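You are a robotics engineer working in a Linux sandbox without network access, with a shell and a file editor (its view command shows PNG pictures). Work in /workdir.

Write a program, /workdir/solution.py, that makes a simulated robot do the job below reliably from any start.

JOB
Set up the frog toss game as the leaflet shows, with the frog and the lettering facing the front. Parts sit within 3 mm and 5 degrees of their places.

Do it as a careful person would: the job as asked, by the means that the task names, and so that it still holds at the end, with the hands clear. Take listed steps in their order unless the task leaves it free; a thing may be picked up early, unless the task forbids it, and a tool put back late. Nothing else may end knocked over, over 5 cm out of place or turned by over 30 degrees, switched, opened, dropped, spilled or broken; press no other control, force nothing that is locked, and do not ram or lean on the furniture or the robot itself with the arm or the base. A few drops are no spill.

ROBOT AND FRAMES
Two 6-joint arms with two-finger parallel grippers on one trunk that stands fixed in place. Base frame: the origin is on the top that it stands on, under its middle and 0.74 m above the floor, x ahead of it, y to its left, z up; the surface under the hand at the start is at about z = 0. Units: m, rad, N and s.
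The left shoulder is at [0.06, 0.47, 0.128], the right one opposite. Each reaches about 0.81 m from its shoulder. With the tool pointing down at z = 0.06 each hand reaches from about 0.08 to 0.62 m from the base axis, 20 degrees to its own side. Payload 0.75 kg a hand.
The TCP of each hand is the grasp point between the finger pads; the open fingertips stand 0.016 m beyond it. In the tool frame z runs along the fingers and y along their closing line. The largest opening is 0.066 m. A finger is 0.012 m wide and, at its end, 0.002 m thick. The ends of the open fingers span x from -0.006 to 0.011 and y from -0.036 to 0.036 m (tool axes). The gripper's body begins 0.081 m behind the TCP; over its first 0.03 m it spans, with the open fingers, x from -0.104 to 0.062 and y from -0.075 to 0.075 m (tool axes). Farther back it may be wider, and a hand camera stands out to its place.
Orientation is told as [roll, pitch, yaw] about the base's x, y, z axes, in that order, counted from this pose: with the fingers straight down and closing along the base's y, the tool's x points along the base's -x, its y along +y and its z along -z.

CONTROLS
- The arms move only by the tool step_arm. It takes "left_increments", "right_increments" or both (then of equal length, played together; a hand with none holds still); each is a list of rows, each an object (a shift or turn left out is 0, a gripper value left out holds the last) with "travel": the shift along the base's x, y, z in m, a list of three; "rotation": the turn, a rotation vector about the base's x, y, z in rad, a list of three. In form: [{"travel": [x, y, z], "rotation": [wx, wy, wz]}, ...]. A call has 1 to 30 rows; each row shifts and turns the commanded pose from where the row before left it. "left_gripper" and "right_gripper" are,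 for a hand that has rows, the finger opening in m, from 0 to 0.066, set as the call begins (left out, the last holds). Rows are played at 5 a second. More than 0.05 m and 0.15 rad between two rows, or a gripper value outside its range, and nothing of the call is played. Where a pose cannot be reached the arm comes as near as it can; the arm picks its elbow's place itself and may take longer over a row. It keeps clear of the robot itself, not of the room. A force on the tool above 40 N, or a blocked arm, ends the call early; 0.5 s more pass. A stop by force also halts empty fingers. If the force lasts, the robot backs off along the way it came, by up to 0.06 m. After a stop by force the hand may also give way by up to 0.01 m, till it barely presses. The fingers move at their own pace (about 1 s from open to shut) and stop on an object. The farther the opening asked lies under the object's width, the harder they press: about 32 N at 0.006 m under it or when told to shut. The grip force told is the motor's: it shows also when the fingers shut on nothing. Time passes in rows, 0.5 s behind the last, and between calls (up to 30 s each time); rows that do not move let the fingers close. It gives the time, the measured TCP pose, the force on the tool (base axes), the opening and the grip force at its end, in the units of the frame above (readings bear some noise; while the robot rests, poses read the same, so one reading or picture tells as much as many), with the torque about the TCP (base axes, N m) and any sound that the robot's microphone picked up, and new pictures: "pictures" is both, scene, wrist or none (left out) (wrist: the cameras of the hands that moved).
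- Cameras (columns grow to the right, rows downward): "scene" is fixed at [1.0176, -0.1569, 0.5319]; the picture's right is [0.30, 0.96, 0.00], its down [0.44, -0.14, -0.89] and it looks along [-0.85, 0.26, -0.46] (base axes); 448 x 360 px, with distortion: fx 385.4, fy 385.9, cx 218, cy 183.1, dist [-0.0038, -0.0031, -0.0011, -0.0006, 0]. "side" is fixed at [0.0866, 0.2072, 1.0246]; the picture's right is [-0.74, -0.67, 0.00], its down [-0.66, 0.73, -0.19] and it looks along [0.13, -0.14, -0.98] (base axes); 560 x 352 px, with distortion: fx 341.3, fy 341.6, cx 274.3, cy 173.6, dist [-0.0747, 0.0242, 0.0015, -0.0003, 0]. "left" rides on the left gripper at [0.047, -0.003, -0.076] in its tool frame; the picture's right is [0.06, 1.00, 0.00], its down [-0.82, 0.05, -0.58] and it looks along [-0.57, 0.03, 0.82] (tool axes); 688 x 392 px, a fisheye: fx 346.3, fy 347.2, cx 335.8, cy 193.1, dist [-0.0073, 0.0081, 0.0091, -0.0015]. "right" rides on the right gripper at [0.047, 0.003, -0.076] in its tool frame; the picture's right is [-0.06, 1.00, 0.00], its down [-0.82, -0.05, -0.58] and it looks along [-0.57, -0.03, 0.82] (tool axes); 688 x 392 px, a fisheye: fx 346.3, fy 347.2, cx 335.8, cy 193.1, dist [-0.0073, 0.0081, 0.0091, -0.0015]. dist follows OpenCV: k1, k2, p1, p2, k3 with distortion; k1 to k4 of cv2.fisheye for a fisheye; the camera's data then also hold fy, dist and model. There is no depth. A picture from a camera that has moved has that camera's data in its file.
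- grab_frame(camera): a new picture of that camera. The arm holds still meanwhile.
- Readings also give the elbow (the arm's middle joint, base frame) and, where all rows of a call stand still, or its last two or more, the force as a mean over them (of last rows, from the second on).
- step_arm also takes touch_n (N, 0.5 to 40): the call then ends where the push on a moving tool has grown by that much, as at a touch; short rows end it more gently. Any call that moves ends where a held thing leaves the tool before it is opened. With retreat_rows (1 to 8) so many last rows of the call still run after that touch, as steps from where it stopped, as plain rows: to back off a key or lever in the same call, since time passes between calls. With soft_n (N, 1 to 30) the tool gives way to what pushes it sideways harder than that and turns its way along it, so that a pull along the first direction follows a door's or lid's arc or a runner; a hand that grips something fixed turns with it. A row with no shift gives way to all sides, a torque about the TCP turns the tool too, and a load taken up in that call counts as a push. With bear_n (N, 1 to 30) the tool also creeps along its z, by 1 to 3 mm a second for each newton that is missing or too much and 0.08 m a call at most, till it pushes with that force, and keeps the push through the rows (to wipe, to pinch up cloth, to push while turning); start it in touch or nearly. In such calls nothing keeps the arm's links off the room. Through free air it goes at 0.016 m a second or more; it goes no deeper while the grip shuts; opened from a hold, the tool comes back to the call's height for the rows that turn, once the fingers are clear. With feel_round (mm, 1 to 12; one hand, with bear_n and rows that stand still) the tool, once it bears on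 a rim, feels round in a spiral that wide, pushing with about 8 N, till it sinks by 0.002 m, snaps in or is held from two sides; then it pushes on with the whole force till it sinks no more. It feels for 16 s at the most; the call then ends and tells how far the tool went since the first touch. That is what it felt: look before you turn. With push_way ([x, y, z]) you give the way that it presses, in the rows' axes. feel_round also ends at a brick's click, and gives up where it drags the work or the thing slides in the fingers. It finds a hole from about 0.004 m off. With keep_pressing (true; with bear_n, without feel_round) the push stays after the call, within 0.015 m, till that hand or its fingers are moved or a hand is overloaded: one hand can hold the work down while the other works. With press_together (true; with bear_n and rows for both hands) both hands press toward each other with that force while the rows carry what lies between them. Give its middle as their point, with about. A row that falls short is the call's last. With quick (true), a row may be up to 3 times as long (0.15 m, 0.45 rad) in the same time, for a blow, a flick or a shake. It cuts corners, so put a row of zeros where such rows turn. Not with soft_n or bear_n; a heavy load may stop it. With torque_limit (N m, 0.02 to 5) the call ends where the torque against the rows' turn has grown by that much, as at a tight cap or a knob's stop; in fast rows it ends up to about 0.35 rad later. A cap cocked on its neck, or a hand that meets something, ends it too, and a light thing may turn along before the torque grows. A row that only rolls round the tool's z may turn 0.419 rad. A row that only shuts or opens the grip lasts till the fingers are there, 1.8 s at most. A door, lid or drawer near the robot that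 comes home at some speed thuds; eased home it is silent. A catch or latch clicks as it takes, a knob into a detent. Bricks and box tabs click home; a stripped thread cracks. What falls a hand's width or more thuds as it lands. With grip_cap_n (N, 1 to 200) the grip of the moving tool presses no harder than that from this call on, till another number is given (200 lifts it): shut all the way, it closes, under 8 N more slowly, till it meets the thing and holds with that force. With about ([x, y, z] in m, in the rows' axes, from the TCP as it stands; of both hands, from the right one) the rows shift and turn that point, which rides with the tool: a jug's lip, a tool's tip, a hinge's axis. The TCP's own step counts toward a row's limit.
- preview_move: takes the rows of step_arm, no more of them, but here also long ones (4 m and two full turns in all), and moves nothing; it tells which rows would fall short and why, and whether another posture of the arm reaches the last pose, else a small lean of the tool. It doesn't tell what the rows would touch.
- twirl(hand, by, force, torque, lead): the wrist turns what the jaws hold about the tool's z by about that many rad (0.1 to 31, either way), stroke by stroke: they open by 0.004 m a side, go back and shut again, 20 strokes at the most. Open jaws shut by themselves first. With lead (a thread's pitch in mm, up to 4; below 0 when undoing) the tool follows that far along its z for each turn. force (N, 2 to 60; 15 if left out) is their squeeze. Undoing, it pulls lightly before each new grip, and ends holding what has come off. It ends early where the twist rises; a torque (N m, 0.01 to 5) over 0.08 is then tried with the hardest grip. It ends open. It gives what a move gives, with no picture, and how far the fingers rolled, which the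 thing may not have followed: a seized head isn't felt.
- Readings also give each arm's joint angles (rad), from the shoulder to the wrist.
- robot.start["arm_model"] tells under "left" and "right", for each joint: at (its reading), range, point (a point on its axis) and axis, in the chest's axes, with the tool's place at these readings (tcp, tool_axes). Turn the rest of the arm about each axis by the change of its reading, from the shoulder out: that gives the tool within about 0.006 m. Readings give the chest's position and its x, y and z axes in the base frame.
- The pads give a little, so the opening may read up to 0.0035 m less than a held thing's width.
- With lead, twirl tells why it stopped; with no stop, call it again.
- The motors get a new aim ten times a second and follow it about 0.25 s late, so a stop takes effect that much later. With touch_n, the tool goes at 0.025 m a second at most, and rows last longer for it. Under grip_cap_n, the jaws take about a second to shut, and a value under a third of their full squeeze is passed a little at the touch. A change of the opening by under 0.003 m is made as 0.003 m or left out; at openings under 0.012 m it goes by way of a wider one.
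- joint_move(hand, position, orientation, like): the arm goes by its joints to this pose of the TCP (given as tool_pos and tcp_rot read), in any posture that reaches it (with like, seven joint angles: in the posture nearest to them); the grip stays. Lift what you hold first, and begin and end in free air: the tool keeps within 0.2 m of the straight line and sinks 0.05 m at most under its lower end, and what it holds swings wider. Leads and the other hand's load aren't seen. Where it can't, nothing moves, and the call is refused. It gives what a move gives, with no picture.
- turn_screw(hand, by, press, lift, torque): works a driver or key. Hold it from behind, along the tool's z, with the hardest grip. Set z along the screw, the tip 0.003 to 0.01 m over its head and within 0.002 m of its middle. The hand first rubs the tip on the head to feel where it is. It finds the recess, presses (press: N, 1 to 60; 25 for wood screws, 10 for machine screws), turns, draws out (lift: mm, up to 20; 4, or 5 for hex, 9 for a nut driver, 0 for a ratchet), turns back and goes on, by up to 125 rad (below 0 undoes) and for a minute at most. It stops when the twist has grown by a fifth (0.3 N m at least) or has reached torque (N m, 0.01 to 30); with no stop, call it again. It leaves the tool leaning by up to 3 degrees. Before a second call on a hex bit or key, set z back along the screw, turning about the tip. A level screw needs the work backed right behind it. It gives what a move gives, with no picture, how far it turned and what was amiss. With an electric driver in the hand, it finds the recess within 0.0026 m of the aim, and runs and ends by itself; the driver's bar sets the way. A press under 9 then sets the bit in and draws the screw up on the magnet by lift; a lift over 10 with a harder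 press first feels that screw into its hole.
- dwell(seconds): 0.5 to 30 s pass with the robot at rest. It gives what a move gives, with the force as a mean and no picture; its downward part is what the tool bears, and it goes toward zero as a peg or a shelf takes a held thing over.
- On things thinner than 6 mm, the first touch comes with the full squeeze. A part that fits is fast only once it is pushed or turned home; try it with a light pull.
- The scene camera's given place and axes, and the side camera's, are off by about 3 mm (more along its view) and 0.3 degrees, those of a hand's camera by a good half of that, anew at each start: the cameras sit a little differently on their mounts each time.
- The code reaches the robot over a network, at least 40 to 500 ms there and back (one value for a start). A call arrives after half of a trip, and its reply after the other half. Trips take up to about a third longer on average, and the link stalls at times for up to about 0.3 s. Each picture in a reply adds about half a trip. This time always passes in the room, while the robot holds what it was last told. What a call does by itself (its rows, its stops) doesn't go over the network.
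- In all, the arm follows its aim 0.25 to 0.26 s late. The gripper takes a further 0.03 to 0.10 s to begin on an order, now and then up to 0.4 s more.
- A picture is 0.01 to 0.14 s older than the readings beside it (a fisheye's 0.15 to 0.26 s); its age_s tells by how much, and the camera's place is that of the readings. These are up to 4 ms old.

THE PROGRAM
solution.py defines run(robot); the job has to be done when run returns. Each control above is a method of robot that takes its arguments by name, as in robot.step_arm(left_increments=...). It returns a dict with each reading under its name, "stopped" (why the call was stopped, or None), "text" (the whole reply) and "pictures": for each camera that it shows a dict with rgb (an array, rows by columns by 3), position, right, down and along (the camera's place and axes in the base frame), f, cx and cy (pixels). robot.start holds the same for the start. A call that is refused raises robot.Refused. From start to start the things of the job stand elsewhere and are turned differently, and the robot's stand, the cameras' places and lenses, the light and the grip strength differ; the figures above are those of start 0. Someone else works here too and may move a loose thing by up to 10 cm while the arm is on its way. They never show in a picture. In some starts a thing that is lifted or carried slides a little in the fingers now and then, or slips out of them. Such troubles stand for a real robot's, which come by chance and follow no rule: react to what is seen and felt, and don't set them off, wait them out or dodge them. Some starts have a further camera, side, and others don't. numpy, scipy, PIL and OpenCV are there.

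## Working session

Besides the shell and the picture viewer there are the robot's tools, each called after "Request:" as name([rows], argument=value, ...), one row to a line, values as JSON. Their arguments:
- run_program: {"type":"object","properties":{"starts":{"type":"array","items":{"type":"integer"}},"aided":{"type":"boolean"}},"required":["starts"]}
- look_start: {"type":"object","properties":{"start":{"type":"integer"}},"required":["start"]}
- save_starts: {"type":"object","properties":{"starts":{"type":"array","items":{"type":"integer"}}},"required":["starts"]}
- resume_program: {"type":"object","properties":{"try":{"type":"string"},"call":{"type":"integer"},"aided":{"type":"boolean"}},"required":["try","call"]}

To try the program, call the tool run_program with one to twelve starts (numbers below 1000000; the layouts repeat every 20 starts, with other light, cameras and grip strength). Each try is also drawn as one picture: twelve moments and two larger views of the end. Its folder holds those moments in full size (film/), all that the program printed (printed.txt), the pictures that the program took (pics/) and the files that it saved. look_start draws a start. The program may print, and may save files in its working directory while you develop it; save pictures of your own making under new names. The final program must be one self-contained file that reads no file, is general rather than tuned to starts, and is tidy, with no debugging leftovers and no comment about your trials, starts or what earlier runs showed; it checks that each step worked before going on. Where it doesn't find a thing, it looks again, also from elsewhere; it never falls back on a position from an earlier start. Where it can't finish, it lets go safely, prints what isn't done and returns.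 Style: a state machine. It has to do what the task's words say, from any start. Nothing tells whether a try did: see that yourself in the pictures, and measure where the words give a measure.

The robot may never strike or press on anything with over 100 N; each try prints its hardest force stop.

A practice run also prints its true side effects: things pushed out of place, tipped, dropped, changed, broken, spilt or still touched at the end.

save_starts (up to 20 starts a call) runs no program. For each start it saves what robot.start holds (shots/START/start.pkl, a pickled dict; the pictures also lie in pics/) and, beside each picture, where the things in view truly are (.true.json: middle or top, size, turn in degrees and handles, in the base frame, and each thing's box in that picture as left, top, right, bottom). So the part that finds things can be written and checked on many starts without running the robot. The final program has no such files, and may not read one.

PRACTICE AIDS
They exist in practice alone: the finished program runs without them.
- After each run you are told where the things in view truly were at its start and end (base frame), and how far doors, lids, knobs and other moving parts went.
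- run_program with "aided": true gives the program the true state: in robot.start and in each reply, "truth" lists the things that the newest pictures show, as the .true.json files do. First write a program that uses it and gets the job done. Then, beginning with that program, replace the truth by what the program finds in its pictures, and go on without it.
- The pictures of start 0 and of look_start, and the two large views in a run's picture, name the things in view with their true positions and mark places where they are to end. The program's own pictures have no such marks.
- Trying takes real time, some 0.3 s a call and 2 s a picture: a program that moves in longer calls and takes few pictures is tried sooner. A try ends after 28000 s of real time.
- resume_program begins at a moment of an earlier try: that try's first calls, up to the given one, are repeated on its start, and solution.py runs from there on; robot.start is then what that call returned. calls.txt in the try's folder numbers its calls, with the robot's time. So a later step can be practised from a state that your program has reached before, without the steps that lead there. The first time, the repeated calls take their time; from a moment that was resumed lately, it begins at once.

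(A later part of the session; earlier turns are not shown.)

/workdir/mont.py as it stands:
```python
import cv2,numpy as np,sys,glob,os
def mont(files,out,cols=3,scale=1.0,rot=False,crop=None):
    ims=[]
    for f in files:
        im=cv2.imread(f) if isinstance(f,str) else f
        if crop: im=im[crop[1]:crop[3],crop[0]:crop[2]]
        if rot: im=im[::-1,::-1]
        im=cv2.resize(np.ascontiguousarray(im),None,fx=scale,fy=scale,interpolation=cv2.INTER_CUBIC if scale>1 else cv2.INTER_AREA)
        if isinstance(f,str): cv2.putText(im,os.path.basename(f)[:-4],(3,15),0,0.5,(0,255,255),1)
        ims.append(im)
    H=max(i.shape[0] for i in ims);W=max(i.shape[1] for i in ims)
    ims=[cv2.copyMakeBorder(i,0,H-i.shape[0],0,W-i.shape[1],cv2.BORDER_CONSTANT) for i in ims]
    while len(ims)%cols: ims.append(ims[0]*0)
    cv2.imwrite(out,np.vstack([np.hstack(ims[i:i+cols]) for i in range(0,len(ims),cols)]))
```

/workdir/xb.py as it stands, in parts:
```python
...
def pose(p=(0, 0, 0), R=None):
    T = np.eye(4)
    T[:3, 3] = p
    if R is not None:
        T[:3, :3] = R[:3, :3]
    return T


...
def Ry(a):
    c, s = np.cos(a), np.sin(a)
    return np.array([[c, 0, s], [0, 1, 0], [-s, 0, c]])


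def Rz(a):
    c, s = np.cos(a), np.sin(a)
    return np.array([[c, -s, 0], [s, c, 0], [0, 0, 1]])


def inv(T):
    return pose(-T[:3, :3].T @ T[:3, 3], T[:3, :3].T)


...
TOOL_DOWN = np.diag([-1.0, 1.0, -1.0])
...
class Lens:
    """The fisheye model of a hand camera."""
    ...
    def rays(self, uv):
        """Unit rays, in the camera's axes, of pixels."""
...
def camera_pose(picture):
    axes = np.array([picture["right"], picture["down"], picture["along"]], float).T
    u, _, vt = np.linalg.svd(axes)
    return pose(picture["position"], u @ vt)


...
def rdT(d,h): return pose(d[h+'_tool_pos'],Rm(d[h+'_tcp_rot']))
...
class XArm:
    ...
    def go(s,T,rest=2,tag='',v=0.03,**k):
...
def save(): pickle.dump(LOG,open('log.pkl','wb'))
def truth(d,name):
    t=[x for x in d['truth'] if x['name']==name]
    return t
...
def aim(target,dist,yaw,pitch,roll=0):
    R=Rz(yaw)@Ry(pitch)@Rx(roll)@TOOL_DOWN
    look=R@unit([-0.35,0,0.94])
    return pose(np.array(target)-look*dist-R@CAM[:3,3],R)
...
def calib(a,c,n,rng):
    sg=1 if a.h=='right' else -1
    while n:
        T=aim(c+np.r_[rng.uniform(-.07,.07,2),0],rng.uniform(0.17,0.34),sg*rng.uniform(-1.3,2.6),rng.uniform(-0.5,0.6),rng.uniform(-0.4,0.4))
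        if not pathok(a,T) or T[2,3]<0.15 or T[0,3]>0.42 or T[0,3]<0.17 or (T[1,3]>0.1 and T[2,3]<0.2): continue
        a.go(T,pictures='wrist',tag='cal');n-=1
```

```bash
cd /workdir
python3 -c "
from xb import *
from mont import *
L=[d for d in pickle.load(open('runs/004_start0/log.pkl','rb')) if d['tag']=='open']
print([d['right_opening'] for d in L])
ims=[]
for i in (0,3,5,6):
    im=L[i]['pictures']['right']['rgb'][:,:,::-1].astype(np.float32)
    im=(255*(im/255)**0.55).astype(np.uint8)
    im=cv2.resize(im,None,fx=1.4,fy=1.4,interpolation=cv2.INTER_CUBIC)
    for x in range(0,688,50):
        cv2.putText(im,str(x),(int(x*1.4),12),0,0.4,(0,0,255),1)
        for y in range(0,392,50): cv2.circle(im,(int(x*1.4),int(y*1.4)),1,(0,0,255),-1)
    for y in range(50,392,50): cv2.putText(im,str(y),(0,int(y*1.4)),0,0.4,(0,0,255),1)
    ims.append(im)
mont(ims,'v/a.png',cols=2)
"
```

```text
[0.0659, 0.0499, 0.04, 0.0301, 0.0198, 0.0122, 0.0]
```

View /workdir/v/a.png

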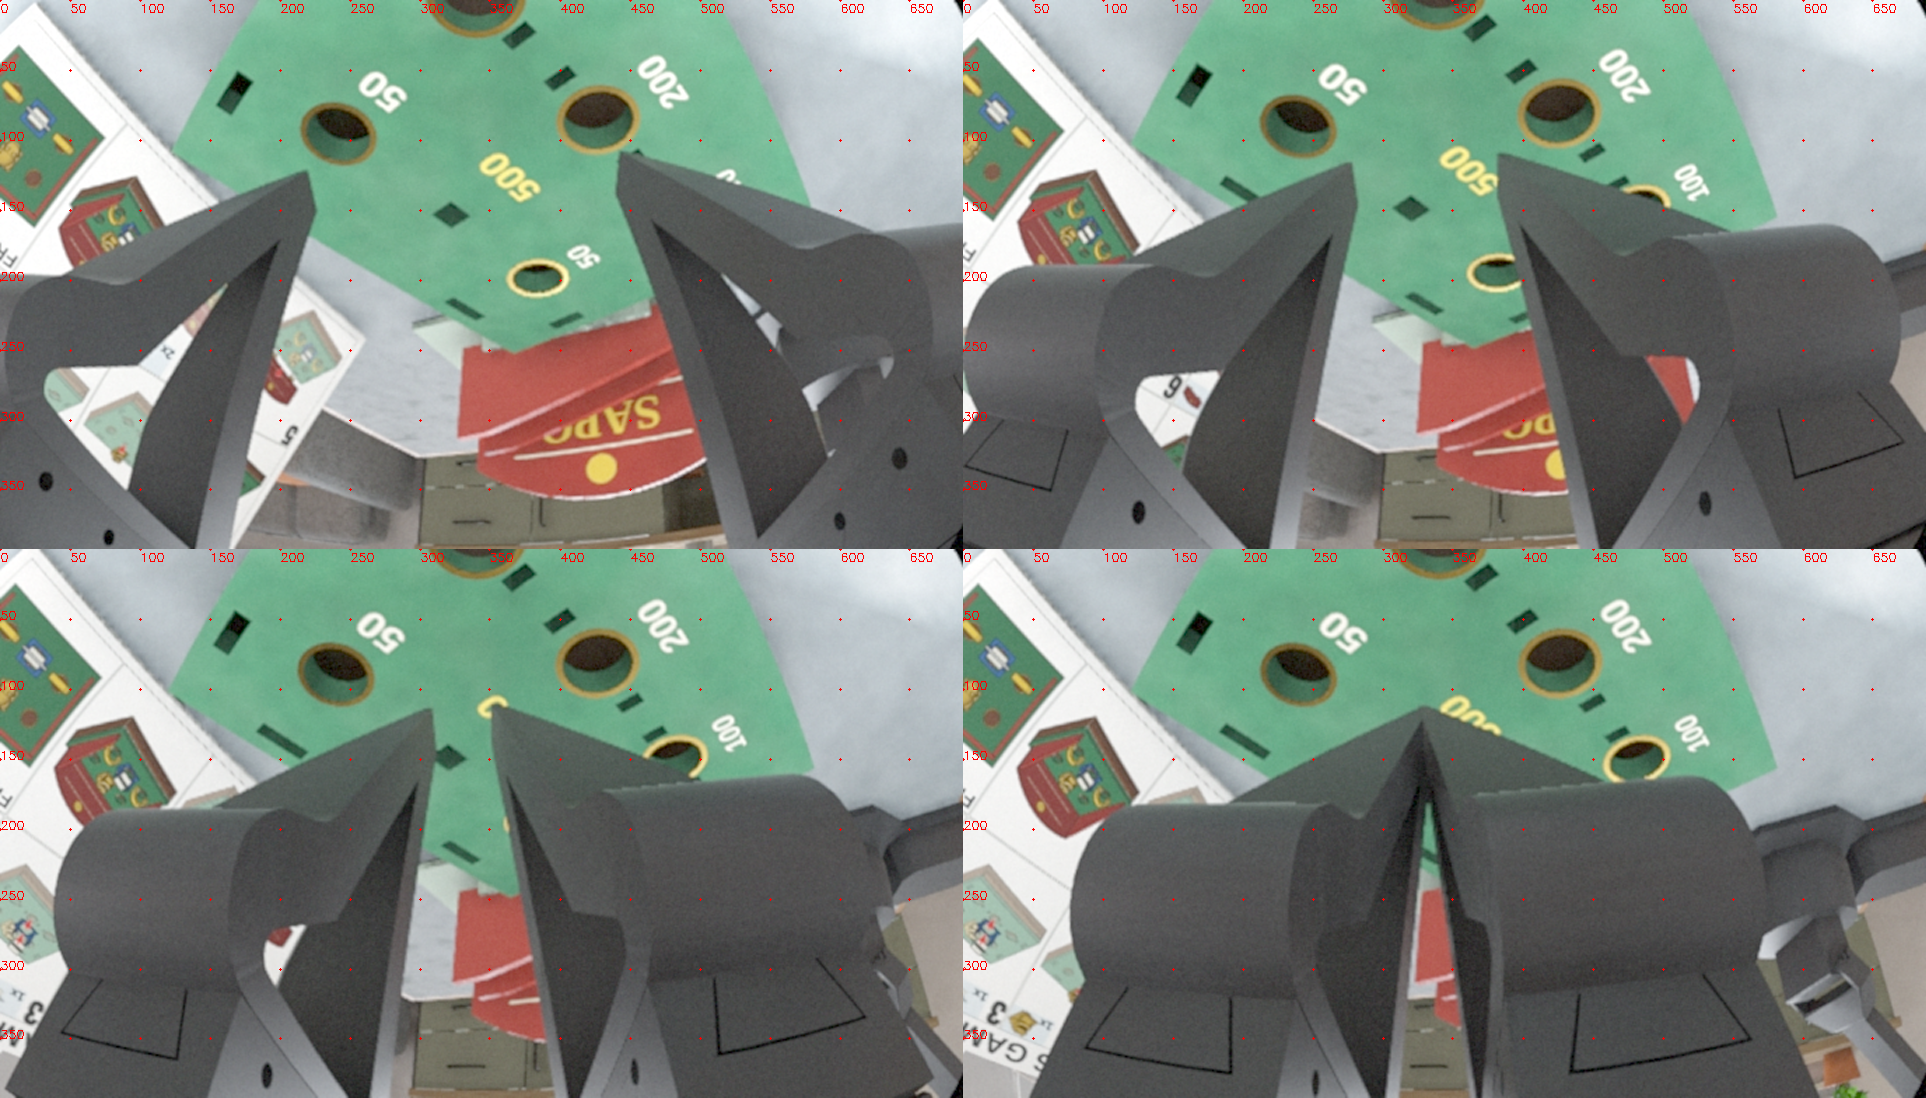

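```bash
cd /workdir; cat > a4.py <<'EOF'
from xb import *
np.set_printoptions(precision=1,suppress=True,linewidth=200)
L=[d for d in pickle.load(open('runs/004_start0/log.pkl','rb')) if d['tag']=='open']
l=Lens(L[0]['pictures']['right']);M=np.mean([inv(rdT(d,'right'))@camera_pose(d['pictures']['right']) for d in L],0);print(M.round(4).tolist())
op=[0.0659,0.0301,0.0122]
def tri(pts,s):
    A=np.zeros((3,3));b=np.zeros(3);R=[]
    for o,p in zip(op,pts):
        if p is None: continue
        d=M[:3,:3]@l.rays(np.array(p)/1.4);c=M[:3,3]-[0,s*o/2,0];Q=np.eye(3)-np.outer(d,d);A+=Q;b+=Q@c;R.append((Q,c))
    x=np.linalg.solve(A,b);return x*1e3*[1,s,1],max(np.linalg.norm(Q@(x-c)) for Q,c in R)*1e3
for n,p in dict(tipn=[(306,171),(389,162),(431,159)],tipf=[(316,209),(394,202),(434,198)],apex=[(279,240),(368,236),(417,234)],notch=[(138,365),(256,371),(337,372)],dip=[(120,285),(245,276),(325,272)],top=[(55,277),(190,265),(280,261)],
  hole=[(46,481),(176,512),(267,527)],sq1=[None,(105,430),(186,440)],sq2=[None,(88,490),(178,510)],sq3=[None,(40,419),(102,430)],sq4=[None,(2,466),(62,483)],bumpin=[(8,330),(134,330),(230,335)],wcorner=[(45,385),(172,400),(263,408)]).items(): print(n,*tri(p,-1))
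for n,p in dict(tipn=[(622,151),(536,153),(493,157)],tipf=[(615,192),(534,193),(491,196)],apex=[(653,221),(558,226),(507,229)],notch=[(757,350),(655,355),(569,361)],hole=[(899,457),(742,503),(634,523)],sq1=[None,(815,408),(715,428)],sq2=[None,(832,477),(720,505)],sq3=[None,(896,392),(818,409)],sq4=[None,(940,442),(865,468)]).items(): print(n,*tri(p,1))
EOF
python3 a4.py
cat > x5.py <<'EOF'
def run(robot):
    A={h:XArm(robot,h) for h in ('left','right')}
    tb=truth(robot.start,'game table')[0]; c=np.array(tb['centre']);c[2]=0.062
    rng=np.random.default_rng(1)
    a=A['right'];b=A['left']
    a.go(pose((0.2,-0.42,0.28),TOOL_DOWN))
    calib(b,c,7,rng)
    b.go(pose((0.2,0.42,0.28),TOOL_DOWN))
    calib(a,c,7,rng)
    a.go(pose((0.25,-0.2,0.25),Rz(1.0)@TOOL_DOWN))
    def obs(T,tag):
        d=a.go(T,pictures='wrist',tag=tag)
    V=lambda z:pose((0.3,-0.07,z),Rz(1.57)@Ry(-0.9)@TOOL_DOWN)
    # left gripper seen from four sides
    for yaw in (0,-0.8,-1.57,-3.14,1.3):
        b.go(pose((0.3,0.16,0.2),Rz(yaw)@TOOL_DOWN),left_gripper=0.066 if yaw!=-0.8 else 0.01)
        obs(V(0.24),'grip')
    b.go(pose((0.3,0.16,0.22),TOOL_DOWN),left_gripper=0.04)
    # walls
    for name,k,h in (('side wall',1,0.075),('back wall',0,0.135)):
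        w=sorted(truth(robot.start,name),key=lambda t:-t['centre'][1])[k];p=np.array(w['centre']);R=Rz(np.radians(w['yaw']))@TOOL_DOWN
        p[2]=h+0.003;p[0]+=0.01 if k else 0
        b.go(pose(p+[0,0,0.12],R),pictures='wrist',tag='wallview')
        b.go(pose(p+[0,0,0.04],R),pictures='wrist',tag='wallview')
        b.go(pose(p,R),v=0.01,pictures='wrist',tag='wallview')
        d=b.go(b.C,rest=7,left_gripper=0.0,pictures='wrist',tag='wallheld');print(d['left_opening'],d['left_wrist_force'])
        d=b.go(pose(p+[0,0,0.14],R),v=0.015,pictures='wrist',tag='wallheld');print(d['left_opening'],d['left_wrist_force'])
        for yaw in (0,0.6,-0.6):
            b.go(pose((0.28,0.14,h+0.085),Rz(yaw)@TOOL_DOWN),pictures='wrist',tag='wallheld')
            obs(aim((0.28,0.14,0.12),0.28,1.57,-0.45),name)
            if yaw==0:
                for dx in (-0.06,0.06): obs(aim((0.28+dx,0.14,0.09),0.17,1.57,-0.45),name)
                obs(aim((0.28,0.14,0.12),0.28,1.57,-0.45),name)
        b.go(pose(p+[0,0,0.14],R));b.go(pose(p+[0,0,0.003],R),v=0.01,touch_n=10);b.go(b.C,rest=4,left_gripper=0.04);b.go(pose(p+[0,0,0.14],R))
    save()
EOF
cat src/kin.py src/x_base.py x5.py > solution.py
```

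```text
[[-0.0585, -0.8167, -0.5741, 0.046], [0.9983, -0.0473, -0.0344, 0.0027], [0.0009, -0.5751, 0.8181, -0.0761], [0.0, 0.0, 0.0, 1.0]]
tipn [ 9.7  1.2 15.1] 0.20132716701060369
tipf [-0.4  1.7 17. ] 0.2942682516438016
apex [ 2.5  3.4 -1.7] 0.30700402537861576
notch [ 10.9   7.2 -43. ] 0.30594342115948425
dip [ 20.6   6.7 -39.2] 0.18460917655324033
top [ 27.3   6.7 -47.1] 0.23607539337831662
hole [ 12.6   8.9 -61.7] 0.02856293860336575
sq1 [ 19.4  14.  -58.6] 0.046608332372191634
sq2 [ 19.8  11.9 -64.6] 0.0002868111607610611
sq3 [ 19.7  23.  -58.9] 0.0021667800734581034
sq4 [ 19.7  24.3 -64.5] 0.03456467513821841
bumpin [ 26.4   8.6 -54.2] 0.18608135812488194
wcorner [ 19.1   8.6 -54.5] 0.15814714004845276
tipn [ 9.7 -1.1 15.3] 0.35719628472617587
tipf [ 0.4 -1.7 15.8] 0.21072492350306146
apex [ 3.2  0.5 -2.8] 0.26030152253241895
notch [  2.3   7.1 -34.9] 1.5103407651101453
hole [ 13.    6.6 -61.6] 0.12443837060110988
sq1 [ 19.6  11.8 -58.5] 0.05655887027701007
sq2 [ 19.6  10.2 -64.4] 0.018426401203152247
sq3 [ 20.   20.6 -58.9] 0.051612368373233644
sq4 [ 19.4  22.5 -64.3] 0.011112491616257329
```

Request:
run_program(starts=[0], aided=true)

```text
start 0: the program ran to its end; ended at 184 s after 65 calls; force stops 0; side effects: none; picture: runs/007_start0/film.png
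truly, at the start (base frame, m): game table middle [0.277, 0.105, 0.031], turned -74.0 degrees; back wall middle [0.32, 0.41, 0.083], turned 0.0 degrees; side wall middle [0.317, 0.36, 0.062], turned 0.0 degrees; side wall middle [0.317, 0.31, 0.062], turned 0.0 degrees; brass frog middle [0.451, -0.199, 0.024], turned 91.0 degrees; hoop middle [0.34, -0.277, 0.038], turned -98.0 degrees; hoop middle [0.256, -0.265, 0.038], turned -98.0 degrees; mill stand middle [0.253, -0.149, 0.037], turned 110.0 degrees; mill wheel middle [0.168, -0.209, 0.023], turned -145.0 degrees; target board middle [0.257, -0.222, 0.015], turned -98.0 degrees; frog game leaflet middle [0.604, 0.072, 0.133], turned -95.0 degrees; wall board middle [0.32, 0.36, 0.021], turned -90.0 degrees
truly, at the end (base frame, m): game table middle [0.277, 0.105, 0.031], turned -74.0 degrees; back wall middle [0.312, 0.415, 0.083], turned 0.0 degrees; side wall middle [0.316, 0.365, 0.062], turned 0.0 degrees; side wall middle [0.314, 0.316, 0.062], turned 0.0 degrees; brass frog middle [0.451, -0.199, 0.024], turned 91.0 degrees; hoop middle [0.34, -0.277, 0.038], turned -98.0 degrees; hoop middle [0.256, -0.265, 0.038], turned -98.0 degrees; mill stand middle [0.253, -0.149, 0.037], turned 110.0 degrees; mill wheel middle [0.168, -0.209, 0.023], turned -145.0 degrees; wall board middle [0.319, 0.366, 0.021], turned -90.0 degrees; target board middle [0.257, -0.222, 0.015], turned -98.0 degrees; frog game leaflet middle [0.604, 0.072, 0.133], turned -95.0 degrees
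0.0083 [-1.5, -1.1, 2.7]
0.0083 [-0.3, -1.8, -5.7]
STOP None ['right hand out of reach, approached as far as the arm can: row 3 (row 3: the arm would meet the other arm; short by 0.008 m and 0.0 rad)']
STOP None ['right hand out of reach, approached as far as the arm can: row 1 (row 1: the arm would meet the other arm; short by 0.026 m and 0.0 rad)']
STOP stopped in row 13 (left hand): the force on the tool changed by as much as was asked; the commanded pose now lies on the row's line, as far along as the tool got []
0.0086 [2.2, -1.7, 4.7]
0.0086 [-5.9, -0.3, -7.1]
STOP None ['right hand out of reach, approached as far as the arm can: row 2 (row 2: the arm would meet the other arm; short by 0.004 m and 0.0 rad)']
STOP None ['right hand out of reach, approached as far as the arm can: row 1 (row 1: the arm would meet the other arm; short by 0.028 m and 0.0 rad)']
STOP stopped in row 12 (left hand): the force on the tool changed by as much as was asked; the commanded pose now lies on the row's line, as far along as the tool got []
```

```bash
cd /workdir; python3 -c "
from xb import *
from mont import *
np.set_printoptions(precision=3,suppress=True,linewidth=200)
L=pickle.load(open('runs/007_start0/log.pkl','rb'))
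g=lambda d,gm=1:(255*(d['pictures'][d['hand']]['rgb'][:,:,::-1]/255.)**gm).astype(np.uint8)
for i,d in enumerate(L):
    if 'meet' in d['text']: print(i,d['left_tool_pos'],d['left_tcp_rot'],d['right_tool_pos'],d['right_tcp_rot'])
print([(i,d['tag']) for i,d in enumerate(L) if d['tag'] not in('','cal')])
ims=[g(d,.6) for d in L if d['tag']=='grip']+[g(d) for d in L if d['tag']=='side wall'][:3]+[g(d) for d in L if d['tag']=='back wall'][:3]
mont(ims,'v/a.png',cols=4,rot=True,crop=(120,0,570,392))
ims=[g(d) for d in L if d['tag'] in('wallview','wallheld')]
mont([ims[i] for i in (0,1,2,4,5,8,9,10,13)],'v/b.png',cols=3,rot=True,scale=0.7)
"
```

```text
35 [0.2804, 0.1447, 0.1619] [0.002, -0.003, 0.002] [0.2508, 0.0553, 0.2084] [0.021, -0.45, 1.565]
36 [0.2805, 0.1446, 0.162] [0.002, -0.003, 0.002] [0.2507, 0.0557, 0.2056] [0.022, -0.447, 1.564]
53 [0.2823, 0.1433, 0.2164] [0.016, 0.009, -0.002] [0.2565, 0.0451, 0.2234] [0.01, -0.444, 1.569]
54 [0.2823, 0.1432, 0.2165] [0.016, 0.007, -0.002] [0.2567, 0.0452, 0.223] [0.01, -0.444, 1.569]
[(18, 'grip'), (20, 'grip'), (22, 'grip'), (24, 'grip'), (26, 'grip'), (28, 'wallview'), (29, 'wallview'), (30, 'wallview'), (31, 'wallheld'), (32, 'wallheld'), (33, 'wallheld'), (34, 'side wall'), (35, 'side wall'), (36, 'side wall'), (37, 'side wall'), (38, 'wallheld'), (39, 'side wall'), (40, 'wallheld'), (41, 'side wall'), (46, 'wallview'), (47, 'wallview'), (48, 'wallview'), (49, 'wallheld'), (50, 'wallheld'), (51, 'wallheld'), (52, 'back wall'), (53, 'back wall'), (54, 'back wall'), (55, 'back wall'), (56, 'wallheld'), (57, 'back wall'), (58, 'wallheld'), (59, 'back wall')]
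```

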